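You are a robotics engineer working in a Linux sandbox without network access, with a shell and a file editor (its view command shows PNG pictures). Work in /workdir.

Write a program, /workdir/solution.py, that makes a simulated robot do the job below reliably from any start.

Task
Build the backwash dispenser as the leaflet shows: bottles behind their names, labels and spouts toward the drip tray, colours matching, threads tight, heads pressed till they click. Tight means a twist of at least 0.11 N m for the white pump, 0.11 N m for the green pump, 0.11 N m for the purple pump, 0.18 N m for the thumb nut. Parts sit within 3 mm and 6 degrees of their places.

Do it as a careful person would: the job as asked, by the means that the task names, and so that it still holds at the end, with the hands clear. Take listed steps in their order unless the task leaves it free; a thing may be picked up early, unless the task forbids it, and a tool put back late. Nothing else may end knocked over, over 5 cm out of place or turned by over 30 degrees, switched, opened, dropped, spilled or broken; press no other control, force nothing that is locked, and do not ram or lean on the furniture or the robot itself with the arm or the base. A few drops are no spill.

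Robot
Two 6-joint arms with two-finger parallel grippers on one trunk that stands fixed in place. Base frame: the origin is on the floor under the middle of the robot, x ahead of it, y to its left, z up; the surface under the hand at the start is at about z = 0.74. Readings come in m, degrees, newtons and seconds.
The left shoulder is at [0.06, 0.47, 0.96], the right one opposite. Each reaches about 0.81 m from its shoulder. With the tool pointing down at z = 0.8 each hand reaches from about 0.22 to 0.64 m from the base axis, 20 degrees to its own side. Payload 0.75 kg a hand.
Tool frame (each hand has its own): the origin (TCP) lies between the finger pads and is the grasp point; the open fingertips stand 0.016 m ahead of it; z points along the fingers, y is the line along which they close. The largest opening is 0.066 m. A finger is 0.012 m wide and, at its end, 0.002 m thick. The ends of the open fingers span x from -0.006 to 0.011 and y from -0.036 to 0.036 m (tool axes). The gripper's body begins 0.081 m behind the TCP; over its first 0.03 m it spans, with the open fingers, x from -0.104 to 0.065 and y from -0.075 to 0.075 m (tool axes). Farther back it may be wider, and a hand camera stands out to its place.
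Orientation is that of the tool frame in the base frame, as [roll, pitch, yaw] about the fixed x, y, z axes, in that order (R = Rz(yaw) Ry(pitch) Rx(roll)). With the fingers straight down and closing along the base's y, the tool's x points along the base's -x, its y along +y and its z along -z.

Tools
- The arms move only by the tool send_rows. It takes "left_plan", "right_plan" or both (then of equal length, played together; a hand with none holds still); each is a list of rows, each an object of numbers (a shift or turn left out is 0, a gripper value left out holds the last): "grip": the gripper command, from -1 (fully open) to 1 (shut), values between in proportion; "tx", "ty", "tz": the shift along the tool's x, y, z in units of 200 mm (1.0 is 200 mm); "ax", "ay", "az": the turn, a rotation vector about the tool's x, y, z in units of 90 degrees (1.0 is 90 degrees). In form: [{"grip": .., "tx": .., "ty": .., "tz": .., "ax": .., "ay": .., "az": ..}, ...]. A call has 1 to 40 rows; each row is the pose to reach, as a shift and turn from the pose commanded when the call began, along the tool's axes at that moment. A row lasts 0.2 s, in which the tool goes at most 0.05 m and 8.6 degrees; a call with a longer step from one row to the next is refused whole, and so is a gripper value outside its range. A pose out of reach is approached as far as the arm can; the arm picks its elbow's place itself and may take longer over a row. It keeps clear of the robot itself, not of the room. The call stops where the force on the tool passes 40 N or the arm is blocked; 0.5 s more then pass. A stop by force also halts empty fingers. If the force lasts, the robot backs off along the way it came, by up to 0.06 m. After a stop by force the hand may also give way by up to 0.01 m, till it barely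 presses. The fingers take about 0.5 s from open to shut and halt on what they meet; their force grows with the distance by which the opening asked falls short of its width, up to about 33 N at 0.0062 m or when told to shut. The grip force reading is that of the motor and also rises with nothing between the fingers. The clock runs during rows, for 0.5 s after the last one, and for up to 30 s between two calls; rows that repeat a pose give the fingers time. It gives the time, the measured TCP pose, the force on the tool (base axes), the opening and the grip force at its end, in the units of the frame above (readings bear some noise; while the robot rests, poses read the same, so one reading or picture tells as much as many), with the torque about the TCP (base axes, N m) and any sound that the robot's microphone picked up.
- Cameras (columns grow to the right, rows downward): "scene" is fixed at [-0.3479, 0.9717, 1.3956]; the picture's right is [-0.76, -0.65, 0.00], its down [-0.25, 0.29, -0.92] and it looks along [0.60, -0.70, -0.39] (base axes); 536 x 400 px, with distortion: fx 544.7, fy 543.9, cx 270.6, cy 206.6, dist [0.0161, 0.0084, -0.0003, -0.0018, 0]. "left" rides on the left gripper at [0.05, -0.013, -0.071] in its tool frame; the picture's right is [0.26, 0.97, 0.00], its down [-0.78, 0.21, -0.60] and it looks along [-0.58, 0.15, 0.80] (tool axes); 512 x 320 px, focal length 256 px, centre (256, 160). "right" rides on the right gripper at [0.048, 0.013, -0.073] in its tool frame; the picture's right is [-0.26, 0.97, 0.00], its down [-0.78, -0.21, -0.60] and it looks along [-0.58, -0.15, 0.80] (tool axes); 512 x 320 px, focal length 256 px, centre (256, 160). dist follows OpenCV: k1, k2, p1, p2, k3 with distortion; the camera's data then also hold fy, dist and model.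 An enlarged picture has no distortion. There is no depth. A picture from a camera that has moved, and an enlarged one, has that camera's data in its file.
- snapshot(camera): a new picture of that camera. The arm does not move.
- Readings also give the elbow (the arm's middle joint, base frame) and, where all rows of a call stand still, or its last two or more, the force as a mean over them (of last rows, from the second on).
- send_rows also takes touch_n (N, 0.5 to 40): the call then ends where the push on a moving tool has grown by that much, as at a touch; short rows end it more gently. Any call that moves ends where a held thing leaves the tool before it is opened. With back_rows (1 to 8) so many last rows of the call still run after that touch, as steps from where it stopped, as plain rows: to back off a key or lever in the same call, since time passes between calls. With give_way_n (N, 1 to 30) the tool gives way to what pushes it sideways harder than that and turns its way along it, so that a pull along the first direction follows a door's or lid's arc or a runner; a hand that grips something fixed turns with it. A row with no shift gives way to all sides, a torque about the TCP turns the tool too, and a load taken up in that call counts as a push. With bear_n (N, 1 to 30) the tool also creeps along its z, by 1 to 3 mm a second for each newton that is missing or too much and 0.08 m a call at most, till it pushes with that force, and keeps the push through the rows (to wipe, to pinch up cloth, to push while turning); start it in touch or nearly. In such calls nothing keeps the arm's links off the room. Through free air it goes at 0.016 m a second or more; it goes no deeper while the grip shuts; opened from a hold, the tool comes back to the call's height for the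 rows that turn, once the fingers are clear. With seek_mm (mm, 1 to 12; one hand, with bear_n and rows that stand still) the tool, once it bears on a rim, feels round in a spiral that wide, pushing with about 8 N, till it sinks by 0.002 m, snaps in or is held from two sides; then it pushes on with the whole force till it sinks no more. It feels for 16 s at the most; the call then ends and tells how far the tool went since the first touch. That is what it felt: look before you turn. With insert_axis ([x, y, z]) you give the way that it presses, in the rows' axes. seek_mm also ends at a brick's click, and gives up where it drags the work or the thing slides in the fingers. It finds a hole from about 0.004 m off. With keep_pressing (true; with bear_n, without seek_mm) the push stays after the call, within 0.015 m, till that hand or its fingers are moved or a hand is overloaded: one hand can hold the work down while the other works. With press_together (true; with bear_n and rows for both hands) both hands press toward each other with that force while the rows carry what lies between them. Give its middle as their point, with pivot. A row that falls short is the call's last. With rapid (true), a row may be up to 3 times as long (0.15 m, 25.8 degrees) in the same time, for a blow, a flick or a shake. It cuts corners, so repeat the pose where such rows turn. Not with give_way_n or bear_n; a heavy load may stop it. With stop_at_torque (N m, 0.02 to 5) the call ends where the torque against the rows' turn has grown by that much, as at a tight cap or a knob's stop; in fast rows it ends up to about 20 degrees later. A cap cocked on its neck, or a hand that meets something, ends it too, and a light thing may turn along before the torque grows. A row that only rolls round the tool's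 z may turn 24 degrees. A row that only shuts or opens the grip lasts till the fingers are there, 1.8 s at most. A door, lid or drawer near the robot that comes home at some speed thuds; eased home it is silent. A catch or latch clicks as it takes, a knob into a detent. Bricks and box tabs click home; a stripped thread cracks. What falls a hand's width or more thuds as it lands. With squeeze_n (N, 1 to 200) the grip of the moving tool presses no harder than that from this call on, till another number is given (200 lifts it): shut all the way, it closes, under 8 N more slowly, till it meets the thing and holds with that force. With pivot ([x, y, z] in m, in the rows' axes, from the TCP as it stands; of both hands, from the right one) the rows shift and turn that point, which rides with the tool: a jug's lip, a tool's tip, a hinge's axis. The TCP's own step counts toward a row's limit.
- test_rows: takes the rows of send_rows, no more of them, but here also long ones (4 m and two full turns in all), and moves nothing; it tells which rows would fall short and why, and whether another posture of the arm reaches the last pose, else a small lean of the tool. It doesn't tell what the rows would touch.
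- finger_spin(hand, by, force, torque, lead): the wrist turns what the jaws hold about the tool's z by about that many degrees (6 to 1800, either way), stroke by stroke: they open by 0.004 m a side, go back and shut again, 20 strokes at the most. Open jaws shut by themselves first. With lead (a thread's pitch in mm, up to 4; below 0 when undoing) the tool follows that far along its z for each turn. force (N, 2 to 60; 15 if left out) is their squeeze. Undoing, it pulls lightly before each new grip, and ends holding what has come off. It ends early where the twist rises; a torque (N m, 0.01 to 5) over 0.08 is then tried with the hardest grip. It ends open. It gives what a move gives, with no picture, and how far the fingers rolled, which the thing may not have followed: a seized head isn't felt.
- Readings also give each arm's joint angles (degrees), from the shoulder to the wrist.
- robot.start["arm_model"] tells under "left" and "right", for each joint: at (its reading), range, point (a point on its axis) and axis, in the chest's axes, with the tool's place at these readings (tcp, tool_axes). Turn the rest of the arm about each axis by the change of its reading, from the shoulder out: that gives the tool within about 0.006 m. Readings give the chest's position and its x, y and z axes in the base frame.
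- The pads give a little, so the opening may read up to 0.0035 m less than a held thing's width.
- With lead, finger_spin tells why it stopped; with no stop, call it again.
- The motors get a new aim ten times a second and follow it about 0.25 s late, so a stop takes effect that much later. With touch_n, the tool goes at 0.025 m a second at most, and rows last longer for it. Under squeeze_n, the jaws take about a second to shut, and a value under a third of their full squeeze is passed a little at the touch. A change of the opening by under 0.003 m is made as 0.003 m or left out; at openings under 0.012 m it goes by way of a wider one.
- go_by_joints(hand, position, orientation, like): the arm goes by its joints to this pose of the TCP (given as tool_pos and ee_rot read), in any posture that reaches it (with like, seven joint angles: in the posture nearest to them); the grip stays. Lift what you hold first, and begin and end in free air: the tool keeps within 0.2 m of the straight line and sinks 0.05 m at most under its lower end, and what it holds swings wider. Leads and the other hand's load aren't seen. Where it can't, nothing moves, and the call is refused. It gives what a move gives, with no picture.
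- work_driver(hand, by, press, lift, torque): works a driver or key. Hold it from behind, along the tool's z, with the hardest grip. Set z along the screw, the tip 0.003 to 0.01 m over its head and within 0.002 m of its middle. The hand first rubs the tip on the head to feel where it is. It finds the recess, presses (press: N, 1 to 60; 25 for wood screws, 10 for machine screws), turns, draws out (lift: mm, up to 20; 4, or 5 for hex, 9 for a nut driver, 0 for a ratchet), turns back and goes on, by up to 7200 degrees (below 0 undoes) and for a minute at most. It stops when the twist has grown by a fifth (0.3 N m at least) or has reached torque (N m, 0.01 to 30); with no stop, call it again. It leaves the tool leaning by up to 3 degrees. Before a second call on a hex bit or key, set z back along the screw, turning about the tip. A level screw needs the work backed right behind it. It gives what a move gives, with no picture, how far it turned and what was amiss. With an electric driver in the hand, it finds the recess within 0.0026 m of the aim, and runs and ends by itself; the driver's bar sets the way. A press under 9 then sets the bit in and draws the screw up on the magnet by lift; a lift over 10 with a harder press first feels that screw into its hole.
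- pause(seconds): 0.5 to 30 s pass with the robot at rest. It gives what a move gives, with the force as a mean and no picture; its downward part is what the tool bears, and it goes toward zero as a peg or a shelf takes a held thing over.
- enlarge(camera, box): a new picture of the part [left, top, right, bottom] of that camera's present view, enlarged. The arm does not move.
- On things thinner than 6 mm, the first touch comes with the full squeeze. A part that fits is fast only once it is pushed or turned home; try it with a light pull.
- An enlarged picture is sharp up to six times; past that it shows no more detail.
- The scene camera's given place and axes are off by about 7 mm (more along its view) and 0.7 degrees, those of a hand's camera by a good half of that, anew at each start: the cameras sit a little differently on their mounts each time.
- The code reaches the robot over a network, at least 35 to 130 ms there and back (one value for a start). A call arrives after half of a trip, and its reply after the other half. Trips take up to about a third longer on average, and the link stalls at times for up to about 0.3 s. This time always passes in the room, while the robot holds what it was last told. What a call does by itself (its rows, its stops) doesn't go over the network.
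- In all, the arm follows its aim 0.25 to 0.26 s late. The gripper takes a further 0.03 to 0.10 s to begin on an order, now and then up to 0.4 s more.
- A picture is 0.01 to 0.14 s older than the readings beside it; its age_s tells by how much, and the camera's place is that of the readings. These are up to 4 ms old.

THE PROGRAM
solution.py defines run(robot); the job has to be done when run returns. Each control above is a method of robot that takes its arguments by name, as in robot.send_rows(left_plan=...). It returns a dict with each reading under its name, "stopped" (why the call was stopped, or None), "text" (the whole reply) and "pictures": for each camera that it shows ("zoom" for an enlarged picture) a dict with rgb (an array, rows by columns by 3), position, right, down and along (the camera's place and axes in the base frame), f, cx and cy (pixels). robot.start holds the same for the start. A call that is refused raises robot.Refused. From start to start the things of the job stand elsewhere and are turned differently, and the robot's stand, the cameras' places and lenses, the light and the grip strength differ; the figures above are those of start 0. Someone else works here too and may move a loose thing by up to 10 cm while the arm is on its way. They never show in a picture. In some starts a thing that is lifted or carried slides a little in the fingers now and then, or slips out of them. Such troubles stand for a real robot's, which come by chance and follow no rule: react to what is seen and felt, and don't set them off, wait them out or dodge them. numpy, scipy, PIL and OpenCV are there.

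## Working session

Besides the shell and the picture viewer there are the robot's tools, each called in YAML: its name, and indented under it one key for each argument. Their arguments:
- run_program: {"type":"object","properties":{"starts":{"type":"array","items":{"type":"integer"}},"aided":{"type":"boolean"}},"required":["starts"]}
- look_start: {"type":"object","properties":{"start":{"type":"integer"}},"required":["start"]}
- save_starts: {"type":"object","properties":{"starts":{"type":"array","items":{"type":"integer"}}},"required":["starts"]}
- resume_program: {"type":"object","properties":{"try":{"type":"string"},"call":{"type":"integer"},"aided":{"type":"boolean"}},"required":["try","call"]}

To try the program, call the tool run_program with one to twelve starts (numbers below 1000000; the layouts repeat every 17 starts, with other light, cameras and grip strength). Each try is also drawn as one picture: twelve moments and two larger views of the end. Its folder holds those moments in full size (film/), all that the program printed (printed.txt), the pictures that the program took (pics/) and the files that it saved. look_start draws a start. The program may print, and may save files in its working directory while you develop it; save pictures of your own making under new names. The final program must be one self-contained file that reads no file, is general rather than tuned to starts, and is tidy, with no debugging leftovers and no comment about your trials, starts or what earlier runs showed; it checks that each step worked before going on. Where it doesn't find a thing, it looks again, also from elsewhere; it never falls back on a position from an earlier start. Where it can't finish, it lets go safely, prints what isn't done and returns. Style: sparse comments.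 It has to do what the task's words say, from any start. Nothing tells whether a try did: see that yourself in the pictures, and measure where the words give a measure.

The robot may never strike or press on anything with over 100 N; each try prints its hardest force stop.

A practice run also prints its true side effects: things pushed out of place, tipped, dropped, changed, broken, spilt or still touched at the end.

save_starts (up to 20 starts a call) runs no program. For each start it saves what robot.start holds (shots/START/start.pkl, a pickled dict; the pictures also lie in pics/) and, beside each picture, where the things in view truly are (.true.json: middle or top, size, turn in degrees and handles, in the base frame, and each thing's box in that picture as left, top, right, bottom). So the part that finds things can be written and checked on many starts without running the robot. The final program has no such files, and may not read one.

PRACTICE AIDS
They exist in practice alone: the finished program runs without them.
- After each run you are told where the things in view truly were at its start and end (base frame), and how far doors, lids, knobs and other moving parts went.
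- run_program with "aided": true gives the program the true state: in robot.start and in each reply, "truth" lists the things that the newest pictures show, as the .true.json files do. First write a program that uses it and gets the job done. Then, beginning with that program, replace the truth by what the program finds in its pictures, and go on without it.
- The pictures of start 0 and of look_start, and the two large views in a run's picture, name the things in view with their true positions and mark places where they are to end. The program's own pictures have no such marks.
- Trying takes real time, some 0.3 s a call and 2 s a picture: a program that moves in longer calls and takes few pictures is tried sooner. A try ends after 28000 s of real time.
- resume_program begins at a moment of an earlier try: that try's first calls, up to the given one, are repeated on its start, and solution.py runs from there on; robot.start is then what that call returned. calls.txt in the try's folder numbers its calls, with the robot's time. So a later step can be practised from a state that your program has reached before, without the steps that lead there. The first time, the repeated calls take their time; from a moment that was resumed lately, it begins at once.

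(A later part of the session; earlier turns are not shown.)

```bash
cd /workdir && cat src/f_plan.py src/g_world.py
```

```text
# ---------------------------------------------------------------- planning

PAD = 3.5       # mm from the TCP to the middle of the pads, along the tool's x
LET_GO = 9      # mm by which the fingers open to let go
TRUNK = 0.178, 0.95     # x and z of the robot's own crossbeam
MAKESHIFT = 2   # the cost of a grasp that only serves to fetch a pump


def pinch(point, R, depth):
    return shift(*np.array(point) * MM) @ R @ shift(-PAD * MM, 0, -depth * MM)


@functools.lru_cache
def grasps(kind):
    """Hand poses in the part's frame, the widths held, the openings to come with, and the costs."""
    out = []

    def around(z, width, depth, most, cost=0, spare=18):
        for azimuth, tilt in itertools.product(range(0, 360, 10), np.arange(-most, most + 1, 7.5)):
            out.append((pinch((0, 0, z), pointing(azimuth, tilt), depth), width, width + spare, cost))

    def across(z, width, depth, places, skews=(0,), cost=0):
        for y, azimuth, tilt, skew in itertools.product(both(places), (90, -90), range(-55, 56, 5), both(skews)):
            out.append((pinch((0, y, z), turn(EY, skew) @ pointing(azimuth, tilt), depth), width, width + 16,
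                        (y / 45) ** 2 + (skew / 7) ** 2 + cost))

    def endwise(y, z, width, depth, cost):
        for place, azimuth, tilt in itertools.product(pm(y), (0, 180), range(-50, 51, 5)):
            out.append((pinch((0, place, z), pointing(azimuth, tilt), depth), width, width + 16, cost))

    def both(values):
        return sorted({*values, *np.negative(values)})

    if kind == 'pump':
        around(11, 33.4, 8, 142.5, spare=14)
        for z, width in ((-13, 15), (-50, 5.4), (-70, 5.4), (-88, 5.4)):
            around(z, width, 12, 142.5, MAKESHIFT + abs(z) / 40, spare=14)
        for azimuth, side in itertools.product(range(0, 360, 5), (90, -90)):
            out.append((pinch((0, 0, 9.7), pointing(azimuth, 90, side), 24.5), 19.4, 32, MAKESHIFT))
    elif kind == 'holder':
        for y, z, side, tilt, roll in itertools.product(pm(90.6), (40, 50, 60), pm(1), range(40, 81, 5), (0, 180)):
            out.append((pinch((-12 * side, y, z), pointing(0, tilt * side, roll), 5), 7.4, 26, 0))
    elif kind == 'tray':
        across(13, 46, 10, (0, 25, 50, 75))
        across(16, 46, 11, (0, 25), cost=1.5)
        endwise(103.7, 12, 2.5, 11, 4)
    elif kind == 'grid':
        across(23, 14, 8, (35,))
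        endwise(35, 23, 24, 8, 1.5)
    elif kind == 'bar':
        across(4, 42, 6, (0, 35, 52), (0, 5, 10))
        across(5.8, 42, 13, (0, 35, 52), cost=1)
    else:
        around(*dict(bottle=(112, 24.6, 4, 75), nut=(12, 27, 9, 60), head=(13, 25.6, 8, 60))[kind])
    return [np.array(column) for column in zip(*out)]


def tilt_of(T):
    return np.arccos(np.clip(T[..., 2, 2], -1, 1)) / DEG


class Space:
    """The things that a hand has to keep clear of."""

    def __init__(self, bodies, bounds, floor=TABLE):
        self.X = np.vstack([apply(b.T, b.shape.points) for b in bodies]).astype(np.float32)
        self.X = self.X[self.X[:, 2] > TABLE + 3 * MM]
        self.bounds, self.floor, self.known = bounds, floor, {}

    def room(self, shape, T, far=0.03):
        """The shape's distance from things and walls, and its height over the table, in mm."""
        C = apply(T, shape.corners)
        lo, hi = C.min(0), C.max(0)
        X = self.X[self.X[:, 2] > lo[2] - far]
        X = (X[((X > lo - far) & (X < hi + far)).all(1)] - T[:3, 3]) @ T[:3, :3]
        X = X[((X > shape.lo - far) & (X < shape.hi + far)).all(1)]
        walls = lo[1] - self.bounds[0], self.bounds[1] - hi[1], max(lo[::2] - TRUNK)
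        d = min(shape.distance(X).min() if len(X) else far, far, *walls)
        return d / MM, (lo[2] - self.floor) / MM

    def hand_room(self, arm, T, gap):
        key = (arm.side, gap, (T[:3] * 2000).round().astype(int).tobytes())
            things, table = self.room(hand_shape(gap, arm.side), T)
            self.known[key] = min(things, table + 3)

    def way_out(self, arm, T, gap, length=0.055):
        """The cost of the best straight way between T and free air, and its far end."""
        best = np.inf, None
        here = self.hand_room(arm, T, gap)
        for up in (0.0, 1.0, 5.0) if here > 1 else ():
            way = [shift(*unit(up * EZ - T[:3, 2]) * length * s) @ T for s in (0.15, 0.35, 0.65, 1)]
            cost = strain(arm.joints(way)).max() / 2 + 0.02 * up
            if cost < best[0]:
                room = min(here, *[self.hand_room(arm, W, gap) - 1.5 * i for i, W in enumerate(way)])
                cost += (max(8 - room, 0) / 3.5) ** 2 + max(3.5 - room, 0) ** 2 if room > 1 else np.inf
                if cost < best[0]:
                    best = cost, way[-1]
                if room >= min(here, 8):
                    break
        return best

    def travel_room(self, arm, q, gap):
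        T = arm.pose(q)
        room = np.array(self.room(hand_shape(gap, arm.side), T))
        return np.minimum(room, self.room(arm.held.shape, T @ arm.load)) if arm.held else room

    def ways(self, arm, goal):
        """Ever more roundabout ways to the goal."""
        def raised(q, height):
            T = arm.pose(q)
            inward = unit((arm.shoulder - T[:3, 3]) * (1, 1, 0))
            Q = arm.joints([shift(*height * EZ + back * inward) @ T for back in (0, 0.03, 0.06, 0.1, 0.15)])
            cost = strain(Q) + 0.3 * np.arange(5) + np.abs(Q - q).max(1) / 60
            return Q[cost.argmin()] if cost.min() < np.inf else q - (0, 110 * height, 0, 0, 0, 0)
        yield [goal]
        heights = np.array([arm.pose(q)[2, 3] for q in (arm.q, goal)])
        for height in (0.04, 0.08, 0.13, 0.2):
            yield [raised((arm.q + goal) / 2, height), goal]
            a, b = map(raised, (arm.q, goal), heights.max() + height - 0.04 - heights)
            yield [a, b, goal]
            yield [a, raised((a + b) / 2, 0.06), b, goal]
        chance = np.random.default_rng(0)
        for _ in range(200):
            a, b = [raised(q, chance.uniform(0.02, 0.2)) + chance.normal(0, 3, 6) for q in (arm.q, goal)]
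            middle = (a + b) / 2 + chance.normal(0, (10, 15, 15, 30, 25, 30))
            if strain(np.array([a, middle, b])).max() < np.inf:
                yield [a, middle, b, goal]

    def levelled(self, arm, way):
        """The way, changed so that an open bottle stays nearly upright on it."""
        def level(q):
            T = arm.pose(q)
            up = (T @ arm.load)[:3, 2]
            return arm.joints(about(T[:3, 3], turn(unit(np.cross(up, EZ)), max(angle(up, EZ) - 12, 0))) @ T)
        return [level(q) for a, b in zip([arm.q] + way, way) for q in np.linspace(a, b, 6)[1:]][:-1] + way[-1:]

    def route(self, arm, goal, gap):
        """Joint postures that lead from where the arm is to the goal through free air."""
        ends = [(arm.pose(q)[:3, 3], self.travel_room(arm, q, gap) - 2) for q in (arm.q, goal)]
        upright = arm.held and arm.held.kind == 'bottle'

        def clear(a, b, wanted):
            n = int(np.abs((b - a) / (1.5, 1.5, 2, 4, 4, 6)).max()) + 1
            for s in sorted(range(1, n + 1), key=lambda i: -(i & -i)):
                q = a + (b - a) * s / n
                T = arm.pose(q)
                need = np.min([room + norm(T[:3, 3] - p) / 0.125 * wanted for p, room in ends], axis=0)
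                if (self.travel_room(arm, q, gap) < np.minimum(need, wanted)).any():
                    return False
                if upright and (tilt_of(T @ arm.load) > tilt_of(arm.held.T) + 30 or q[4] < 8 or np.abs(q).max() > 175):
                    return False
            return True
        for wanted in (25, 8):
            for way in self.ways(arm, goal):
                way = self.levelled(arm, way) if upright else way
                if all(clear(a, b, wanted) for a, b in zip([arm.q] + way, way)):
                    return way
        raise Trouble(f'the {arm.name} arm finds no free way')


class Move:
    def __init__(self, cost, arm, grasp, width, gap, goal):
        self.cost, self.arm, self.grasp, self.width, self.gap, self.goal = cost, arm, grasp, width, gap, goal
        self.then = None


@functools.lru_cache
def usable_grasps(kind):
    def clear(G, width, gap, _):
        X = apply(inv(G), SHAPES[kind].points)
        return (hand_shape(int(gap), 1).distance(X).min() > 0.8 * MM
                and finger_shape(round(width + 4)).distance(X).min() > 0.5 * MM)
    ok = np.array([clear(*grasp) for grasp in zip(*grasps(kind))])
    return [column[ok] for column in grasps(kind)]


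class Planner:
    """Chooses arms and grasps that take a part to one of its goal poses, by way of the table if need be."""

    def __init__(self, arms, part, space):
        self.arms, self.part, self.space = arms, part, space
        self.G, self.width, self.gap, self.cost = usable_grasps(part.kind)

    def reach(self, arm, poses, rise):
        """Cost of each grasp at each pose, and up to some height over it, for the arm alone."""
        H = np.array(poses)[:, None] @ self.G
        lean = 180 - tilt_of(H)
        cost = (lean / 50) ** 2 + (H[..., 2, 1] / 0.35) ** 2
        corners = np.array([(-97, 0, -84), (67, 0, -79), (0, 77, -73), (0, -77, -73)]) * MM
        ok = (lean < 95) & (np.abs(H[..., 2, 1]) < 0.65) & ((H[..., 2, :3] @ corners.T).min(-1) + H[..., 2, 3] > TABLE)
        ok &= H[..., 2, 3] + 0.0156 * H[..., 2, 2] - np.abs(H[..., 2, 1]) * self.gap * MM / 2 > TABLE
        if self.part.kind == 'pump' and tilt_of(poses[0]) < 30:
            ok &= (self.cost < MAKESHIFT) & (lean > 25)
        Q = arm.joints([shift(z=s * rise) @ H[ok] for s in (0, 0.5, 1)])
        cost[~ok] = np.inf
        cost[ok] += strain(Q).max(0) + np.where(np.ptp(Q, axis=0).max(1) < 70, 0, np.inf)
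        return cost

    def crowding(self, arm, pose, i, leaving=False):
        return self.space.way_out(arm, pose @ self.G[i], int(self.width[i] + LET_GO if leaving else self.gap[i]))[0]

    def table(self, starts, goals, rise):
        """Lower bounds on the cost, by arm, start, goal and grasp."""
        return np.array([self.reach(arm, starts, 0.04)[:, None] + self.reach(arm, goals, rise) + self.cost
                         for arm in self.arms])

    def easiest(self, poses, rise=0.04):
        """The least cost of having the hand on the part in one of these poses, and the hand's body there."""
        bound, best = np.array([self.reach(arm, poses, rise) + self.cost for arm in self.arms]), (np.inf, None)
        for k in np.argsort(bound, axis=None)[:1500]:
            a, g, i = np.unravel_index(k, bound.shape)
            if bound[a, g, i] >= best[0] - 0.2:
                break
            hand = Node(poses[g] @ self.G[i], None, hand_shape(int(self.gap[i]), self.arms[a].side))
            best = min(best, (bound[a, g, i] + self.crowding(self.arms[a], poses[g], i), hand), key=lambda b: b[0])
        return best

    def direct(self, start, goals, rise, limit=np.inf, extra=0.0):
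        bound = self.table([start], goals, rise)[:, 0] + np.reshape(extra, (-1, 1))
        best = None
        for k in np.argsort(bound, axis=None)[:3000]:
            a, g, i = np.unravel_index(k, bound.shape)
            cost = bound[a, g, i]
            if cost >= limit:
                break
            cost += self.crowding(self.arms[a], start, i)
            if cost < limit:
                cost += self.crowding(self.arms[a], goals[g], i, True)
            if cost < limit:
                best, limit = Move(cost, self.arms[a], self.G[i], self.width[i], int(self.gap[i]), goals[g]), cost - 0.2
        return best

    def along(self, start, way):
        """A grasp that serves all along a way, whose first pose is its end."""
        poses, best = [start] + way, None
        for arm in self.arms:
            bound = self.reach(arm, poses, 0).max(0)
            for i in np.flatnonzero(bound < np.inf):
                cost = bound[i] + max(self.crowding(arm, T, i) for T in poses)
                if cost < (best.cost if best else np.inf):
                    best = Move(cost, arm, self.G[i], self.width[i], int(self.gap[i]), way[0])
        return best

    def relay(self, start, stops, extra, goals, rise, limit=np.inf):
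        """The first of two moves, to the best of the stops on the table."""
        at_stop = np.array([self.reach(arm, stops, 0.04) for arm in self.arms])
        ends = [np.array([self.reach(arm, poses, height).min(0) + self.cost for arm in self.arms])
                for poses, height in (([start], 0.04), (goals, rise))]
        for (a, arm), i in itertools.product(enumerate(self.arms), range(len(self.G))):
            if ends[0][a, i] < np.inf:
                ends[0][a, i] += self.crowding(arm, start, i)
        first, second = [(at_stop + end[:, None]).min((0, 2)) for end in ends]
        bound, best = first + second + extra, None
        for tried, k in enumerate(np.argsort(bound)[:150]):
            if bound[k] >= limit or (best and tried > 25):
                break
            there = self.direct(start, [stops[k]], 0.04, limit - extra[k] - second[k])
            on = there and self.direct(stops[k], goals, rise, limit - extra[k] - there.cost)
            if on:
                best, best.then = there, on
                best.cost += on.cost + extra[k]
                limit = best.cost - 0.2
        return best


# ---------------------------------------------------------------- getting about and getting one's bearings

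SIGHT_LINES = np.array([pointing(azimuth, slant, roll) for slant in (0, 15, 30, 45, 60)
                        for azimuth in range(0, 360, 30 if slant else 360) for roll in range(0, 360, 30)])
ERROR_MODES = np.c_[np.diag([0.3, 0.35, 0.35, 0.5, 0.5, 0.5, 0.5, 0.7, 0.3]), [-1.0, 0, 0, 2.8, 0, 0, 0, 0, 0],
                    [0, 0.85, -1.3, 0, 1.7, 0, 0, 0, 0], [0, 0, 0, 0, 0, 2.4, 0, 0, 0]]


def whitener(cov):
    return np.linalg.inv(np.linalg.cholesky(cov))


class Bearings:
    """Knows where the hands truly are and moves them through free air."""

    def __init__(self, robot):
        self.link = Link(robot)
        self.arms = self.link.arms
        self.stand = Part('stand', shift(0.55, 0, TABLE))
        self.leaflet = Part('leaflet', shift(0.63, 0, TABLE))
        self.leaflet.attach(self.stand)
        self.things, self.sightings = [self.stand, self.leaflet], []
        self.floor, self.bounds = TABLE + 0.13, (-0.55, 0.7)
        self.parked, self.chance, self.leaflet_seen = [], np.random.default_rng(0), 10

    def other(self, arm):
        return self.arms[arm is self.arms[0]]

    def bodies(self, *without):
        return [b for b in self.things if b not in without] + [b for arm in self.arms for b in (arm.fingers, arm.body)]

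    def space(self, *without, arm=None):
        bodies = [b for b in self.things if b not in without and not (arm and b is arm.held)]
        return Space(bodies + ([self.other(arm).body, self.other(arm).fingers] if arm else []), self.bounds, self.floor)

    def go(self, arm, q, speed=1.0):
        if q is None:
            raise Trouble(f'the {arm} arm finds no place to look from')
        other = self.other(arm)
        if other not in self.parked:
            self.travel(other, self.parking(other))
        self.parked = [other]
        self.travel(arm, q, speed)

    def parking(self, arm):
        return arm.ik(shift(0.3, 0.39 * arm.side, 1.12) @ pointing(-18 * arm.side, 10))

    def travel(self, arm, q, speed=1.0):
        if arm.astray or arm.flipped:
            arm.reset(self.parking(arm) if arm.flipped else arm.q)
        arm.trust_joints()
        stopped = arm.follow(self.space(arm=arm).route(arm, q, round(float(arm.gap))), speed)
        if stopped:
            raise Trouble(f'the {arm} arm was stopped on its way: {stopped}')

    def vantage(self, arm, X, weights, targets, distances, others, near=0.33, wish=None):
        """The share of the weighted points that the arm's camera can see at best, and the posture for it."""
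        eye = arm.camera.rel[:3, 3]
        sight = shift(*eye) @ align(EZ, (0.004, 0, 0.016) - eye)
        H = np.vstack([shift(*t) @ SIGHT_LINES @ shift(z=-d) @ inv(sight) for t in targets for d in distances])
        Q = arm.joints(H)
        keep = (strain(Q) < 4) & (H[:, 2, 3] > self.floor + 0.04)
        H, Q = H[keep], Q[keep]
        C = H @ arm.camera.rel
        c = (X - C[:, None, :3, 3]) @ C[:, :3, :3]
        gain = arm.sees(c) * np.minimum(near / norm(c), 1) ** 2 * weights
        gain *= np.exp(-0.05 * strain(Q) - np.abs(Q - arm.q).max(1) / 1500)[:, None]
        if wish:
            gain *= wish(Q, C)[:, None]
        best, space, bound = (0, None), self.space(arm=arm), gain.sum(1)
        for k in np.argsort(-bound)[:400]:
            if bound[k] <= 1.03 * best[0]:
                break
            if space.travel_room(arm, Q[k], WIDEST).min() > 20:
                best = max(best, (gain[k] @ ~hidden(C[k, :3, 3], X, others), Q[k]), key=lambda b: b[0])
        return best

    def fit_camera(self, arm):
        """Finds how the camera sits on the hand, from the fingers' outlines."""
        given, pairs = {arm.camera: arm.camera.rel}, []
        for gap in (14, 40, WIDEST):
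            arm.grip(gap)
            pairs.append((arm.picture(), Node(np.eye(4), arm.hand, finger_shape(round(float(arm.gap), 1)))))
        wide, fingers = pairs[-1]
        T = search(wide, fingers, [arm.hand.T @ shift(z=z * MM) for z in range(-9, 10, 3)], 14, on_table=False)[0][1]
        arm.camera.rel = inv(T) @ arm.camera.T
        for reach in (8, 5, 3):
            fit = Fit([], [], {arm.camera: spread(3.5, 0.3)}, (), reach, given, pairs)
        arm.map_view(wide)
        return np.mean([fit.score(body) for _, body in pairs])

    def sight_stand(self, arm, wide, reach):
        probe, best = Node(self.stand.T, None, self.stand.shape), (0, None)
        steps = np.arange(-reach, reach + 1, 60) * MM
        poses = [self.stand.T @ flat(x, y, 0, yaw) for x in steps for y in steps for yaw in range(-20, 21, 4)]
        for _, probe.rel in search(wide, probe, poses, 60, [arm.fingers], 7):
            for span in (18, 10, 5):
                fit = Fit([wide], [probe], {probe: spread(20, 5)}, [arm.fingers], span)
            best = max(best, (fit.score(probe), probe.T), key=lambda b: b[0])
            if best[0] > 0.82:
                break
        if best[0] < 0.68:
            return False
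        probe.T = best[1]
        pics = [wide] + arm.enlarge(wide, apply(probe.T, probe.shape.corners))
        fit = Fit(pics, [probe], {arm.hand: spread(20, 5)}, [arm.fingers], 2.5)
        self.sightings.append((arm, arm.q, inv(probe.T) @ arm.hand.T, whitener(fit.cov(arm.hand) + spread(1, 0.2))))
        around = apply(probe.T, [(x, y, 0) for x in np.arange(-0.2, 0.1, 0.03) for y in np.arange(-0.3, 0.3, 0.03)])
        arm.casts += wide.at(wide.hues[..., :2], around[wide.shows(around, [probe, arm.fingers])]).tolist()
        self.solve_joints()
        return True

    def sight_leaflet(self, arm, wide):
        probe, others = Node(np.eye(4), None, self.leaflet.shape), [arm.fingers, self.stand]
        poses = [self.stand.T @ flat(x, y, 0, yaw) for x in (0.12, 0.18, 0.24) for y in np.arange(-0.18, 0.19, 0.06)
                 for yaw in range(-12, 13, 6)]
        for _, probe.T in search(wide, probe, poses, 35, others, 6, 2):
            for span in (16, 8, 4):
                fit = Fit([wide], [probe], {probe: spread((20, 20, 2), (0.3, 0.3, 3))}, others, span)
            seen = fit.seen.get(probe, 0) * fit.score(probe) ** 6
            if seen > self.leaflet_seen and fit.cov(probe)[1, 1] < (4 * MM) ** 2:
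                self.leaflet_seen, self.leaflet.T = seen, probe.T

    def solve_joints(self):
        """Fits the stand's place and both arms' joint errors to the sightings of the stand."""
        prior = whitener(ERROR_MODES @ ERROR_MODES.T)

        def residuals(x):
            S, errors = flat(*x[:2] * MM, TABLE, x[2]), dict(zip(self.arms, x[3:].reshape(2, -1)))
            return np.concatenate([prior @ e for e in errors.values()] + [
                W @ twist(inv(S @ H) @ arm.fk(q + arm.offsets(q, errors[arm]))) for arm, q, H, W in self.sightings])
        x = np.r_[self.stand.p[:2] / MM, yaw_of(self.stand.T), self.arms[0].errors, self.arms[1].errors]
        x = least_squares(residuals, x, loss='soft_l1', f_scale=2.5, ftol=1e-4).x
        misfit = norm(residuals(x)[18:].reshape(-1, 6))
        if len(misfit) > 3 and misfit.max() > 8:
            del self.sightings[misfit.argmax()]
            return self.solve_joints()
        self.stand.T = flat(*x[:2] * MM, TABLE, x[2])
        for arm, errors in zip(self.arms, x[3:].reshape(2, -1)):
            arm.errors = errors
            arm.trust_joints()

    def calibrate(self):
        X = self.stand.shape.edges[::25, :3]
        for arm in self.arms:
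            been, camera = [], 0

            def novelty(Q, C):
                apart = np.min([norm((Q - q) * (2, 2, 1, 1, 1, 1)) for q in been] + [np.full(len(Q), 150)], axis=0)
                return (apart + 30) * (C[:, 2, 3] > TABLE + 0.26) * (1 if self.sightings else C[:, 2, 3] - TABLE)
            while sum(s[0] is arm for s in self.sightings) < 5:
                if len(been) == 12:
                    raise Trouble(f'the {arm} camera does not find the stand')
                distances = (0.3, 0.36) if self.sightings else (0.4,)
                been.append(self.vantage(arm, apply(self.stand.T, X), 1, [self.stand.p], distances, (), 0.4, novelty)[1])
                if camera < 0.6:
                    self.go(arm, self.parking(arm) + (0, 5 * len(been), -5 * len(been), 0, 0, 0))
                    arm.reset(arm.q)
                    camera = self.fit_camera(arm)
                self.go(arm, been[-1])
                wide = arm.picture()
                if self.sight_stand(arm, wide, 30 if self.sightings else 120) and self.leaflet_seen < 50:
                    self.sight_leaflet(arm, wide)
        self.leaflet.attach(None)
```

```bash
cd /workdir && cat src/i_hands.py src/j_clear.py
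```

```text
# ---------------------------------------------------------------- picking up and putting down

IN_GRIP = spread((2.5, 0.7, 2.5), (2, 5, 2))
IN_ROOM = spread(2, 0.3)


class Handling(World):
    def track(self, arm, part, reach):
        """Measures a part that lies close before the hand."""
        wide, others, home, hand = arm.picture(), self.bodies(part), part.T, arm.hand.rel
        best = 0, home, hand
        for part.T in [home] + [T for _, T in search(wide, part, [home], reach, others, 1.2, 2)]:
            for span in (4, 2):
                fit = Fit([wide], [part], {part: looseness(part), arm.hand: spread((1, 1, 2), 0.25)}, others, span,
                          {arm.hand: hand})
            X = apply(part.T, part.shape.spots)
            bare = (wide.at(wide.tints, X) == BARE) & wide.shows(X, others)
            doubt = 0.003 * norm(part.p - home[:3, 3]) / MM + bare.mean()
            best = max(best, (fit.score(part) - doubt, part.T, arm.hand.rel), key=lambda b: b[0])
            arm.hand.rel = hand
        self.note = best[0], fit.seen.get(part, 0), twist(inv(home) @ best[1]), twist(inv(hand) @ best[2])
        part.T, arm.hand.rel = best[1:] if best[0] > 0.55 else (home, hand)
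        arm.trust_sight()
        return best[0] > 0.55

    def way_out(self, arm, part, T, gap):
        end = self.space(part).way_out(arm, T, gap)[1]
        return 0.05 * unit(EZ - T[:3, 2]) if end is None else end[:3, 3] - T[:3, 3]

    def take(self, part, move):
        """Closes the hand on the part; tells whether the part was there."""
        arm = move.arm
        back = self.way_out(arm, part, part.T @ move.grasp, move.gap)
        self.go(arm, arm.joints(shift(*back) @ part.T @ move.grasp))
        if not self.track(arm, part, 12):
            return False
        arm.slide(shift(*0.45 * back) @ part.T @ move.grasp, gap=move.gap, rest=1)
        if self.track(arm, part, 4):
            arm.slide(part.T @ move.grasp, 0.15)
            arm.settle(part.T @ move.grasp, margins(1.5, 2), tries=3)
            arm.grip(0)
            if abs(arm.gap + 1 - move.width) < 3.5:
                self.hold(arm, part)
                return True
            arm.grip(move.gap)
        arm.slide(shift(*back) @ part.T @ move.grasp)
        arm.grip(WIDEST)
        return False

    def hold(self, arm, part):
        arm.pinch.rel = shift(PAD * MM, 0, 8 * MM)
        part.attach(arm.pinch)
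        arm.held, arm.width = part, arm.gap

    def lift(self, arm, height=0.05):
        arm.slide(shift(z=height) @ arm.hand.T, 0.2)
        return self.measure(arm)

    def measure(self, arm):
        """Finds how the part sits in the fingers; gives how well the picture bears that out."""
        wide, part, home = arm.picture(), arm.held, arm.pinch.rel
        others, best = self.bodies(part), (0, home)

        def guesses():
            yield home
            arm.pinch.rel = home
            poses = [arm.pinch.T @ turn(EY, a) @ part.rel for a in range(-30, 31, 3)]
            for _, T in search(wide, part, poses, 12, others, 1.2, 4, False):
                yield inv(arm.hand.T) @ T @ inv(part.rel)
        for arm.pinch.rel in guesses():
            for span in (5, 2.5):
                fit = Fit([wide], [part], {arm.pinch: IN_GRIP + spread(2, 0)}, others, span, {arm.pinch: home})
            best = max(best, (fit.score(part), arm.pinch.rel), key=lambda b: b[0])
            if best[0] > 0.82:
                break
        self.note = fit.seen.get(part, 0), twist(inv(home) @ best[1]), np.sqrt(np.diag(fit.cov(arm.pinch)))
        arm.pinch.rel = best[1] if best[0] > 0.55 else home
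        return best[0]

    def carrying(self, arm, T):
        """The hand's pose that has its part at T."""
        return T @ inv(arm.held.T) @ arm.hand.T

    def release(self, arm, onto=None):
        part, arm.held = arm.held, None
        part.attach(onto)
        arm.grip(arm.width + 1 + LET_GO, rows=2)
        return part

    def withdraw(self, arm, part):
        arm.slide(shift(*self.way_out(arm, part, arm.hand.T, int(arm.gap))) @ arm.hand.T, 0.3)
        arm.grip(WIDEST)

    def put_down(self, arm, goal):
        self.go(arm, arm.joints(self.carrying(arm, shift(z=0.045) @ goal)), 0.7)
        self.measure(arm)
        arm.slide(self.carrying(arm, shift(z=8 * MM) @ goal))
        arm.slide(self.carrying(arm, shift(z=-4 * MM) @ goal), 0.08, free=False)
        arm.held.T = shift(z=goal[2, 3] - arm.held.p[2]) @ arm.held.T
        self.withdraw(arm, self.release(arm))

    def assembly(self):
        return [b for b in self.things if self.stand in b.chain()]

    def find_hand(self, arm, loose=(), reach=5):
        """Fits the hand, and the loose nodes, to what its own camera shows of the dispenser."""
        wide, free = arm.picture(), {arm.hand: spread(3, 0.3), **dict(loose)}
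        priors = {node: node.rel for node in free}
        for span in (reach, 2.5):
            fit = Fit([wide], self.assembly(), free, self.bodies(), span, priors)
        self.note = twist(inv(priors[arm.hand]) @ arm.hand.rel)
        arm.trust_sight()
        return fit

    def reach_for(self, arm, part, H, gap):
        """Brings the empty hand to a part of the dispenser."""
        back = self.way_out(arm, part, H, gap)
        self.go(arm, arm.joints(shift(*back) @ H))
        self.find_hand(arm, reach=9)
        arm.slide(shift(*0.45 * back) @ H, gap=gap, rest=1)
        self.find_hand(arm)
        arm.slide(H, 0.15)

    def watch(self, arm, X):
        """Brings the other arm's camera to where it shows the points X and the stand."""
        other, middle = self.other(arm), X.mean(0)
        S = apply(self.stand.T @ shift(z=2 * MM), self.stand.shape.edges[::40, :3])

        def aside(Q, C):
            d = C[:, :3, 3] - middle
            return (d[:, 1] * other.side > 0.1) * np.clip(1.6 - unit(d)[:, 2], 0, 1)
        weights = np.r_[np.full(len(X), 1 / len(X)), np.full(len(S), 0.7 / len(S))]
        q = self.vantage(other, np.r_[X, S], weights, [middle, (middle + self.stand.p) / 2], (0.3, 0.36, 0.45),
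                         self.things + [arm.fingers, arm.body], 0.33, aside)[1]
        self.parked = []
        self.travel(other, q)
        wide, hand, best = other.picture(), other.hand.rel, (0, other.hand.rel)
        bodies = self.assembly()
        for reach in (5, 12, 30):
            T = search(wide, self.stand, [self.stand.T], reach, self.bodies(self.stand), 2, 1)[0][1]
            other.hand.rel = self.stand.T @ inv(T) @ hand
            for span in (6, 3):
                fit = Fit([wide], bodies, {other.hand: spread(4, 0.6)}, self.bodies(), span)
            best = max(best, (fit.score(self.stand), other.hand.rel), key=lambda b: b[0])
            other.hand.rel = hand
            if best[0] > 0.75:
                break
        self.note = best[0], twist(inv(hand) @ best[1])
        other.hand.rel = best[1]
        other.trust_sight()

    def observe(self, arm, focus, loose, reach=4):
        """Fits both hands and the loose nodes to both cameras' pictures, enlarged round each set of points."""
        other = self.other(arm)
        wide = other.picture()
        pics = [arm.picture(), wide] + [pic for X in focus for pic in other.enlarge(wide, X, 5)]
        bodies = self.assembly() + [arm.held] * bool(arm.held)
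        free = {arm.hand: IN_ROOM, other.hand: spread(1, 0.15), **loose}
        fit = Fit(pics, bodies, free, self.bodies(), reach)
        for each in self.arms:
            each.trust_sight()
        return fit


# ---------------------------------------------------------------- fetching parts

SLOT = dict(white=PITCH, green=0, purple=-PITCH)
RISE = dict(tray=0.035, grid=0.04, bottle=0.06, bar=0.045, nut=0.04, pump=0.125, head=0.035)
COLLAR_Z, HEAD_Z = 122.2, 28.0


def dispenser_shape(s):
    s.box(pm(26, ROW), pm(144), (0, 170))


def footprint(body, T):
    """The room that a body takes up as it is lifted."""
    return [Node(shift(z=z * MM) @ T, None, body.shape) for z in range(6, 45, 6)]


class Fetching(Handling):
    holder_home = None

    def place(self, part):
        """Where the part belongs."""
        y = SLOT.get(part.colour, 0)
        if part.kind == 'nut':
            y = POST if part is self.all('nut')[0] else -POST
        x, z = dict(tray=(TRAY_X, PLATE), grid=(TRAY_X, PLATE + 4), bottle=(ROW, PLATE), bar=(ROW, BAR_Z),
                    nut=(ROW, BAR_Z + 8), pump=(ROW, COLLAR_Z), head=(ROW, COLLAR_Z + HEAD_Z))[part.kind]
        return self.stand.T @ shift(x * MM, y * MM, z * MM)

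    def goals(self, part):
        step = dict(bottle=360, head=360, nut=10, pump=10).get(part.kind, 180)
        return [self.place(part) @ turn(EZ, yaw) for yaw in range(0, 360, step)]

    def loose(self):
        return [part for part in self.parts if part in self.things and not part.parent]

    def stops(self, part, avoid):
        """Free places on the table for the part, and what speaks against each."""
        space, lying = Space([b for b in self.things if b is not part] + list(avoid), self.bounds), np.eye(4)
        if part.kind == 'pump':
            axis = part.T[:3, 2]
            level = apply(turn(EZ, heading(axis)) @ turn(EY, 86), EZ)
            lying = shift(z=16.7 * MM) @ align(axis, level) @ frame(part.T) @ shift(z=-10 * MM)
        poses, costs = [], []
        for x, y in itertools.product(np.arange(-0.22, 0, 0.035), np.sinh(np.arange(-7, 8) * 0.25) * 0.16):
            for yaw in range(0, 1 if part.kind == 'nut' else 360, 30):
                T = self.bench @ flat(x, y, 0, yaw) @ lying
                C = apply(T, part.shape.corners)
                base = C[part.shape.corners[:, 2] >= 0]
                if self.on_bench(base, 0.015).all() and C[:, 0].min() > 0.21:
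                    room = space.room(part.shape, T, 0.05)[0]
                    if room > 12:
                        poses.append(T)
                        costs.append(((50 - room) / 30) ** 2 + (not self.on_bench(base, 0.045).all()))
        return poses, np.array(costs)

    def plan(self, part, avoid=None):
        """The next move for a part; with bodies to avoid, it is one to a place on the table."""
        planner, goals, rise = Planner(self.arms, part, self.space(part)), self.goals(part), RISE[part.kind]
        move = planner.direct(part.T, goals, rise) if avoid is None else None
        if not move or move.cost > 5:
            stops, costs = self.stops(part, avoid or ())
            limit = move.cost - 2.5 if move else np.inf
            move = stops and planner.relay(part.T, stops, costs, goals, rise, limit) or move
        return move

    def access(self, part, without=(), extra=()):
        bodies = [b for b in self.things if b is not part and b not in without] + list(extra)
        return Planner(self.arms, part, Space(bodies, self.bounds)).easiest([part.T])

    def in_the_way(self, part, spare):
        """The loose things that keep the hand from the part, and the room that it needs."""
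        near = [b for b in self.loose() if b not in (part, spare) and norm(b.middle - part.middle) < 0.28]
        above = [b for b in near if b.kind == 'pump' and part.kind != 'holder'
                 and max(overlap(b, f) for f in footprint(part, part.T)) > 0]
        least, hand = self.access(part, near)
        if not hand:
            raise Trouble(f'the {part} is out of reach')
        if self.access(part, above)[0] < least + 4:
            near = above
        for b in sorted(near, key=lambda b: -b.shape.radius):
            if b not in above and self.access(part, [c for c in near if c is not b])[0] < least + 4:
                near = [c for c in near if c is not b]
        hand = self.access(part, near)[1]
        return near, [Node(shift(z=-z) @ hand.T, None, hand.shape) for z in (0, 0.02)]

    def uncover(self, part, avoid=(), depth=0, spare=None):
        blockers, room = self.in_the_way(part, spare) if depth < 3 else ([], [])
        for b in sorted(blockers, key=lambda b: b.kind == 'holder'):
            if b.kind == 'holder':
                self.shift_holder(b, part, [*avoid, *room], depth)
            else:
                self.set_aside(b, [*avoid, *room], depth + 1)

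    def shift_holder(self, holder, part, avoid, depth):
        """Slides the holder along its length till the part can be reached."""
        best = np.inf, None
        for side in (-1, 1):
            swept = []
            for distance in np.arange(0.02, 0.3, 0.02):
                swept.append(Node(holder.T @ shift(y=side * distance), None, holder.shape))
                hit = [b for b in self.things if b not in (holder, part) and max(overlap(b, s) for s in swept) > -5]
                if any(b.kind not in SMALL or b.parent for b in hit) or not self.on_bench(swept[-1].p, 0.065):
                    break
                cost = self.access(part, self.loose(), swept[-1:])[0] + 2 * len(hit) + 5 * distance
                best = min(best, (cost, list(swept), hit), key=lambda b: b[0])
        if best[0] == np.inf:
            raise Trouble(f'the holder cannot be got away from the {part}')
        _, swept, hit = best
        for b in hit:
            if self.access(b, [c for c in self.loose() if c is not holder])[0] < 20:
                self.set_aside(b, [*avoid, *swept], depth + 1)
        if self.holder_home is None:
            self.holder_home = holder.T
        self.uncover(holder, [*avoid, *swept], depth + 1, part)
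        touched = [b for b in self.loose() if b is not holder and max(overlap(b, s) for s in swept) > -10]
        self.drag(holder, swept[-1].T)
        for b in touched:
            self.inspect(b)

    def drag(self, holder, goal):
        for _ in range(4):
            planner = Planner(self.arms, holder, self.space(holder))
            ways = ([between(holder.T, goal, share * s) for s in (1, 0.75, 0.5, 0.25)] for share in (1, 0.7, 0.4))
            move = next(filter(None, (planner.along(holder.T, way) for way in ways)), None)
            if not move:
                raise Trouble('the holder cannot be slid')
            arm = move.arm
            if self.take(holder, move):
                target, lag = self.carrying(arm, move.goal), np.zeros(3)
                for _ in range(4):
                    if arm.slide(shift(*lag) @ target, 0.2, free=False) or norm((holder.p - move.goal[:3, 3])[:2]) < 0.008:
                        break
                    lag[:2] = np.clip(lag[:2] + (move.goal[:3, 3] - holder.p)[:2], -0.03, 0.03)
                arm.relax()
                self.withdraw(arm, self.release(arm))
                holder.T = flat(*holder.p[:2], TABLE, yaw_of(holder.T))
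            self.inspect(holder)
            if norm(holder.p - goal[:3, 3]) < 0.022:
                return

    def fetch(self, part, avoid=None, depth=0):
        """Lifts the part for its next move, which it returns."""
        for _ in range(5):
            if part not in self.things:
                self.survey(part.middle)
            if part in self.rough:
                self.inspect(part)
            if part.kind == 'bottle' and not self.seek_label(part):
                part.T, part.faces, avoid = part.T @ turn(EZ, 90 * min(part.faces)), {0, 1, 2, 3}, avoid or ()
            self.uncover(part, avoid or (), depth)
            move = self.plan(part, avoid)
            if move and self.take(part, move):
                self.lift(move.arm)
                return move
            self.rough.add(part)
        raise Trouble(f'the {part} cannot be picked up')

    def set_aside(self, part, avoid, depth=0):
        move = self.fetch(part, avoid, depth)
        self.put_down(move.arm, move.goal)

    def bring(self, part):
        """Gets the part into the hand that is to fit it."""
        for _ in range(5):
            move = self.fetch(part)
            if not move.then:
                return move
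            self.put_down(move.arm, move.goal)
        raise Trouble(f'no grasp takes the {part} to its place')

    def clear_stand(self):
        """Moves what lies on the stand or would be shut in behind the dispenser."""
        dispenser = Node(self.stand.T, None, built(dispenser_shape))
        for part in self.loose():
            if part.kind in SMALL and (overlap(part, self.stand) > -3 or self.access(part, self.loose(), [dispenser])[0]
                                       > self.access(part, self.loose())[0] + 2):
                self.set_aside(part, [dispenser])
```

```bash
cd /workdir && cat src/k_job.py exp/dev.py exp/spies.py exp/e12.py exp/e13.py
```

```text
# ---------------------------------------------------------------- the job

# How far over its seat a part enters (mm), and how nearly level and square it has to be (degrees about x, y, z).
ENTRY = dict(tray=(6.3, 4.6, (0.6, 1.2, 0.4)), grid=(14, 8, (0.7, 1.5, 0.3)), bottle=(9.5, 4.5, (1, 1, 1)),
             bar=(28, 8, (0.5, 1.2, 0.2)), nut=(12, 10, (1, 1, 5)), pump=(14, 10.5, (1, 1, 5)), head=(12, 9, (1, 1, 1)))
TURNED = dict(nut=(12, 27, 9), pump=(12, 33.4, 8))
# The squeeze under which the pads slip at about twice the twist asked for, and that twist.
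TIGHT = dict(nut=(200, 0.18), pump=(20, 0.11))
WRIST_FRICTION = 0.08


class Job(Fetching):
    def off(self, part, goal):
        """How far the part is from a pose, in that pose's axes, in mm and degrees."""
        return twist(inv(goal) @ part.T) / np.repeat([MM, DEG], 3)

    def sight(self, arm, part, goal, reach=3):
        X = np.r_[apply(part.T, part.shape.corners), apply(goal, part.shape.corners * (1.3, 1.1, 0.1))]
        return self.observe(arm, [X], {arm.pinch: IN_GRIP} if arm.held else {part: spread(2, 2)}, reach)

    def hover(self, arm, part, goal):
        self.go(arm, arm.joints(self.carrying(arm, shift(z=RISE[part.kind]) @ goal)), 0.7)
        self.measure(arm)
        self.watch(arm, np.vstack([apply(T, part.shape.corners * (1.2, 1.1, 1)) for T in (part.T, shift(z=0.02) @ goal)]))
        self.sight(arm, part, goal, 7)

    def enter(self, arm, part, goal):
        """Lowers the held part past the rim of its seat."""
        entry, inside, degrees = ENTRY[part.kind]
        scale = margins((0.7, 0.7, 2), degrees)

        def over(height):
            return self.carrying(arm, shift(z=height * MM) @ goal)
        for attempt in range(6):
            arm.slide(over(entry + 9), 0.12)
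            self.sight(arm, part, goal)
            point = (inv(arm.hand.T) @ part.T)[:3, 3]
            for radius in (1.6, 2.2 + 0.3 * attempt):
                if not arm.sink(over(0), scale, point) and self.off(part, goal)[2] > inside:
                    arm.wiggle(over(0), point, 3, radius, 0.4)
            self.sight(arm, part, goal)
            if self.off(part, goal)[2] < inside:
                return True
            arm.slide(over(entry + 16), 0.12)
        return False

    def install(self, part):
        move = self.bring(part)
        arm = move.arm
        self.hover(arm, part, move.goal)
        if not self.enter(arm, part, move.goal):
            raise Trouble(f'the {part} does not go in')
        if part.kind in TURNED:
            H = arm.hand.T
            self.swing(arm, shift(z=-2 * MM) @ H, part.p, 0, self.arc(arm, H, part, self.space(part, arm=arm), 4)[0], free=False)
        arm.relax()
        self.release(arm, self.stand)
        self.withdraw(arm, part)
        self.sight(arm, part, move.goal)

    def arc(self, arm, H, part, space, limit):
        """How far the hand can go round the part from H, clockwise and the other way."""
        turns = np.arange(-75, 76, 5)
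        poses = [about(part.p, turn(EZ, a)) @ H for a in turns]
        Q = arm.joints(poses)
        ends = []
        for step in (-1, 1):
            k = len(turns) // 2
            while (0 <= k + step < len(turns) and strain(Q[k + step]) < limit and np.abs(Q[k + step] - Q[k]).max() < 15
                   and space.hand_room(arm, poses[k + step], int(TURNED[part.kind][1] + LET_GO)) > 2.5):
                k += step
            ends.append(turns[k])
        return ends

    def swing(self, arm, H, axis, start, end, sink=0.0, speed=1.0, **options):
        s = np.linspace(0, 1, int(abs(end - start) / 4) + 2)[1:]
        poses = [shift(z=-sink * k) @ about(axis, turn(EZ, start + k * (end - start))) @ H for k in s]
        return arm.follow(arm.joints(poses), speed, **options)

    def wrench(self, part):
        """The arm, the grasp and the length of the best stroke for turning the part."""
        z, width, depth = TURNED[part.kind]
        space, best = self.space(part), (0, None, None, 0)
        for arm, lean, aside in itertools.product(self.arms, range(0, 76, 5), (-30, 0, 30)):
            G = pinch((0, 0, z), pointing(heading(part.p - arm.shoulder) + aside, lean), depth)
            H = shift(*self.place(part)[:3, 3]) @ G
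            for limit in (1.5, 3, 5) if strain(arm.joints(H)) < 4 else ():
                lo, hi = self.arc(arm, H, part, space, limit)
                merit = (hi - lo) ** 0.5 / (1 + (lean / 80) ** 2 + limit / 12)
                best = max(best, (merit, arm, turn(EZ, hi) @ G, hi - lo), key=lambda b: b[0])
        if best[3] < 15:
            raise Trouble(f'there is no room to turn the {part}')
        return best[1:]

    def screw(self, part):
        """Runs the part down its thread stroke by stroke, then tightens it till the pads slip."""
        arm, G, arc = self.wrench(part)
        gap, (squeeze, torque), tight = int(TURNED[part.kind][1] + LET_GO), TIGHT[part.kind], []

        def stroke(squeeze, length, speed, **options):
            self.find_hand(arm, {part: spread((0.2, 0.2, 1), 0.01)})
            H = shift(*part.p) @ G
            arm.settle(H, margins(1.5, 2), tries=2)
            arm.grip(0, squeeze)
            stopped = self.swing(arm, shift(z=-MM) @ H, part.p, 0, -length, speed=speed, free=False, **options)
            felt, went = arm.torque[2] - WRIST_FRICTION, yaw_of(arm.hand.T @ inv(H))
            arm.grip(gap)
            self.swing(arm, H, part.p, went, 0)
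            return stopped, felt
        self.reach_for(arm, part, shift(*part.p) @ G, gap)
        for _ in range(3600 // arc):
            if stroke(10, arc, 1, stop_at_torque=0.08)[0]:
                tight = [stroke(squeeze, min(arc, 25), 0.2)[1] for _ in range(3)]
                self.note = tight
                if max(tight) > torque:
                    break
        self.withdraw(arm, part)


# ======================================================================== DEV HARNESS
import pickle, sys, time, traceback, os
np.set_printoptions(precision=2, suppress=True, linewidth=200)
cv2.setNumThreads(1)
class D: f = None; n = 0; truth = {}; calls = []; w = None; t0 = 0; save = True; edges = False
def log(*a):
    if D.f is None: D.f = open('out.txt', 'w', buffering=1)
    print('[%d]' % D.n, *a, file=D.f)
def ps(T): return '%s yaw %.1f tilt %.1f' % ((T[:3, 3] / MM).round(1), yaw_of(T), tilt_of(T))
def tw(d): return '%s mm %s deg' % ((d[:3] / MM).round(2), (d[3:] / DEG).round(2))
def kind_of(name):
    for k in ('holder', 'head', 'pump', 'stand', 'bottle', 'tray', 'grid', 'nut'):
        if k in name: return k
    return 'bar' if name == 'locking bar' else None
def colour_of(name):
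    return dict(white='white', green='green', purple='purple', shampoo='white', conditioner='green', toner='purple').get(name.split()[0])
def true_pose(t):
    k = kind_of(t['name']); T = flat(*t['centre'][:2], t['foot_top_z'][0], t['yaw'] + 90)
    return T @ shift(0.0165) if k == 'head' else T
def note_truth(L):
    for t in L or []:
        key = t['name']
        if 'nut' in key:
            old = [k for k in D.truth if 'nut' in k and norm(np.subtract(D.truth[k]['centre'], t['centre'])) < 0.02]
            key = old[0] if old else 'thumb nut %d' % len(D.truth)
        D.truth[key] = dict(t, n=D.n)
_call = Link.call
def call(self, name, **a):
    D.n += 1
    cmd = {arm.name: [arm.ik(arm.command @ untwist(np.array([r.get(k, 0) for k in ('tx', 'ty', 'tz', 'ax', 'ay', 'az')]) * np.repeat([0.2, np.pi / 2], 3))) for r in a[arm.name + '_plan']] for arm in self.arms if arm.name + '_plan' in a}
    r = _call(self, name, **a)
    note_truth(r.get('truth'))
    D.calls.append(dict(n=D.n, name=name, cmd=cmd, q={arm.name: arm.q for arm in self.arms}, opt={k: (len(v) if 'plan' in k else v) for k, v in a.items()}, **{k: v for k, v in r.items() if k not in ('pictures', 'truth')}))
    if r.get('stopped') or r.get('sound'): log('   *', name, r.get('stopped'), r.get('sound'))
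    return r
Link.call = call
def state():
    return [(b.kind, b.colour, b.T) for b in D.w.things]
_picture = Arm.picture
def picture(self, box=None):
    p = _picture(self, box); p.n = D.n
    if D.save:
        pickle.dump(dict(jpg=cv2.imencode('.jpg', p.rgb[..., ::-1], [cv2.IMWRITE_JPEG_QUALITY, 97, cv2.IMWRITE_JPEG_SAMPLING_FACTOR, cv2.IMWRITE_JPEG_SAMPLING_FACTOR_444])[1], f=p.f, cx=p.centre[0] + .5, cy=p.centre[1] + .5, box=box,
            arm=self.name, q=self.q, gap=self.gap, H=self.hand.T, mount=self.camera.rel, things=state(), truth=self.link.reading.get('truth'),
            held=self.held and D.w.things.index(self.held)), open('p%05d%s.pkl' % (D.n, 'w' if box is None else 'z'), 'wb'))
    return p
Arm.picture = picture
def spy(cls, name, show=lambda r, *a, **k: r):
    f = getattr(cls, name)
    def g(*a, **k):
        r = f(*a, **k); log(name, show(r, *a, **k)); return r
    setattr(cls, name, g)
def guarded(main):
    def run(robot):
        D.t0 = time.time(); note_truth(robot.start.get('truth'))
        try: main(robot)
        except Exception: log(traceback.format_exc()); print(traceback.format_exc().splitlines()[-1])
        log('end: real %.0f s, cpu %.0f s, clock %s' % (time.time() - D.t0, time.process_time(), D.calls and D.calls[-1].get('clock')))
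        pickle.dump(dict(calls=D.calls, truth=D.truth), open('log.pkl', 'wb'))
    return run
def checkpoint(w):
    """state to go on from with resume_program (call number in the file name)"""
    nodes = w.things + [p for p in w.parts if p not in w.things]
    def ref(n): return None if n is None else nodes.index(n) if n in nodes else 'left' if n is w.arms[0].pinch else 'right'
    S = dict(nodes=[(b.kind, b.shape is SHAPES['labelled'], ref(b.parent), {k: v for k, v in vars(b).items() if k not in ('shape', 'parent')}) for b in nodes],
             things=len(w.things), parts=[nodes.index(p) for p in w.parts], world={k: getattr(w, k) for k in ('bench', 'bounds', 'floor')}, truth=D.truth, n=D.n,
             pinch=[a.pinch.rel for a in w.arms], extra={k: getattr(w, k) for k in ('holder_home',) if hasattr(w, k)}, parked=[a.name for a in w.parked], reading={k: v for k, v in w.link.reading.items() if k not in ('pictures', 'truth')},
             arms=[(ref(a.held), a.camera.rel, {k: v for k, v in vars(a).items() if k not in ('link', 'held') and not isinstance(v, Node)}) for a in w.arms])
    pickle.dump(S, open('state%05d.pkl' % D.n, 'wb')); log('checkpoint', D.n)
def restore(cls, robot, file=None):
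    fresh = file is None
    if fresh: file = '/workdir/states/%s.pkl' % os.getcwd().split('start')[-1]
    S = pickle.load(open(file, 'rb'))
    class R:
        start = dict(S['reading'], pictures=pickle.load(open('/workdir/shots/0/start.pkl', 'rb'))['pictures'])
        def __getattr__(self, k): return getattr(robot, k)
    w = D.w = cls(robot if fresh else R()); nodes = [Part(k[0], np.eye(4)) for k in S['nodes']]
    def deref(r): return None if r is None else nodes[r] if isinstance(r, int) else w.arms[r == 'right'].pinch
    for b, (kind, lab, parent, v) in zip(nodes, S['nodes']):
        vars(b).update(v); b.parent = deref(parent)
        if lab: b.shape = SHAPES['labelled']
    w.things, w.parts = nodes[:S['things']], [nodes[i] for i in S['parts']]; w.stand, w.leaflet = nodes[:2]; w.names.parent = w.stand
    vars(w).update(S['world']); w.parked = [a for a in w.arms if a.name in S['parked']]; D.truth, D.n = S['truth'], S['n']
    vars(w).update(S.get('extra', {}))
    for a, T in zip(w.arms, S.get('pinch', [])): a.pinch.rel = T
    for a, (held, mount, v) in zip(w.arms, S['arms']):
        if fresh: v = {k: v[k] for k in ('errors', 'casts', 'view', 'bias')}; w.parked = []; D.n = 0
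        vars(a).update(v); a.camera.rel = mount; a.held = deref(held); a.update()
    for a in w.arms if fresh else (): w.travel(a, w.parking(a)); a.reset(a.q); w.parked = list(w.arms)
    return w
spy(Handling, 'track', lambda r, w, arm, part, *a: (bool(r), part, '%.2f %.0f' % w.note[:2], tw(w.note[2]), tw(w.note[3])))
spy(Handling, 'measure', lambda r, w, arm: ('%.2f %.0f' % (r, w.note[0]), tw(w.note[1]), 'sd', tw(w.note[2]), 'gap %.1f' % arm.gap, arm.force))
spy(Handling, 'watch', lambda r, w, arm, X: ('%.2f' % w.note[0], tw(w.note[1])))
spy(Handling, 'take', lambda r, w, p, m: (r, p, 'gap %.1f of %.1f' % (m.arm.gap, m.width), tw(twist(inv(p.T @ m.grasp) @ m.arm.hand.T))))
spy(Fetching, 'plan', lambda m, w, p, *a: m and '==== %s %s cost %.1f %s grasp %s lean %.0f/%.0f q %s %s' % (p, m.arm, m.cost, 'relay' if m.then else 'direct', ps(m.grasp), 180 - tilt_of(p.T @ m.grasp), 180 - tilt_of(m.goal @ m.grasp), m.arm.joints(p.T @ m.grasp).round(), m.arm.joints(m.goal @ m.grasp).round()))
spy(World, 'discover', lambda r, w, arm, wide: (arm, wide.n, w.missing()))
spy(World, 'recheck', lambda r, w, part, *a: (r, part, part in w.rough, ps(part.T)))
spy(Fetching, 'drag', lambda r, w, h, goal: (ps(h.T), ps(goal)))
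def true_off(part):
    """truth of the part in the true stand's axes"""
    T = [t for t in D.truth.values() if kind_of(t['name']) == part.kind and part.colour in (None, colour_of(t['name'])) and t['n'] > D.n - 5]
    if not T or 'dispenser stand' not in D.truth: return ''
    t = min(T, key=lambda t: norm(t['centre'] - part.middle)); S = D.truth['dispenser stand']
    P = frame(D.w.stand.T, (*S['centre'][:2], TABLE)) @ inv(D.w.stand.T) @ part.T
    return 'err %s tilt %s' % (((apply(P, part.shape.middle) - t['centre']) / MM).round(1), t['tilt'])
spy(Job, 'sight', lambda f, w, arm, part, goal, *a: '%s sc %.2f/%.0f stand %.2f F %s %s' % (w.off(part, goal), f.score(part), f.seen.get(part, 0), f.score(w.stand), arm.force, true_off(part)))
_edge = Arm.edge
def edge(self, T, scale, point):
    r = _edge(self, T, scale, point); m = -self.miss(getattr(self, 'final', T), point)
    D.edges and log('   e', (m / margins(1, 1)).round(1), self.taut[:3].round(1), self.force)
    return r
Arm.edge = edge
_sink = Arm.sink
def sink(self, T, *a, **k):
    self.final = T; r = _sink(self, T, *a, **k); del self.final; log('sink', r, (-self.miss(T, a[1]) / margins(1, 1)).round(1), self.force); return r
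Arm.sink = sink
spy(Arm, 'wiggle', lambda r, a, T, point, *b, **k: ((-a.miss(T, point) / margins(1, 1)).round(1), a.force))
def START(): return int(os.getcwd().split('start')[-1])
def truth_of(part):
    T = [t for t in D.w.link.reading.get('truth') or [] if kind_of(t['name']) == part.kind]
    t = min(T, key=lambda t: norm(t['centre'] - part.middle)) if T else None
    return t and (t['centre'], t['foot_top_z'], t['yaw'], t['tilt'])
spy(Handling, 'find_hand', lambda f, w, arm, *a, **k: (tw(w.note), ' '.join('%s %.2f/%.0f' % (b.kind, f.score(b), s) for b, s in f.seen.items() if s > 8)))
spy(Job, 'wrench', lambda r, w, p: (p, r[0], 'lean %.0f' % (180 - tilt_of(r[1])), r[2], r[0].joints(shift(*p.p) @ r[1]).round(), r[0].joints(shift(*p.p) @ turn(EZ, -r[2]) @ r[1]).round()))
spy(Job, 'screw', lambda r, w, p: (p, w.note, w.off(p, w.place(p))[:3], truth_of(p)))
@guarded
def run(robot):
    w = restore(Job, robot)
    w.clear_stand()
    for kind in ('tray', 'grid', 'bottle', 'bar', 'nut', 'pump'):
        for p in w.all(kind):
            w.install(p); log('TRUTH', p, truth_of(p)); checkpoint(w)
import re
@guarded
def run(robot):
    w = restore(Job, robot, '/workdir/runs/024_start35/state00688.pkl')
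    for p in w.all('pump'): w.screw(p)
    checkpoint(w)
    for part in w.all('head'):
        move = w.bring(part); arm, goal = move.arm, move.goal
        w.hover(arm, part, goal); checkpoint(w)
        ENTRY['head'] = (12, 11, (1, 1, 1))
        log('enter', w.enter(arm, part, goal), truth_of(part))
        point = (inv(arm.hand.T) @ part.T)[:3, 3]
        for f in (5, 10, 15, 20, 25, 30):
            arm.wiggle(w.carrying(arm, goal), point, f, rows=5)
            log('P', f, truth_of(part), [l for l in w.link.reading['text'].splitlines() if not re.match(r'(left|right|clock|chest)', l)])
        w.sight(arm, part, goal)
        arm.relax(); w.release(arm, w.stand); w.withdraw(arm, part); w.sight(arm, part, goal); log('P', truth_of(part))
```

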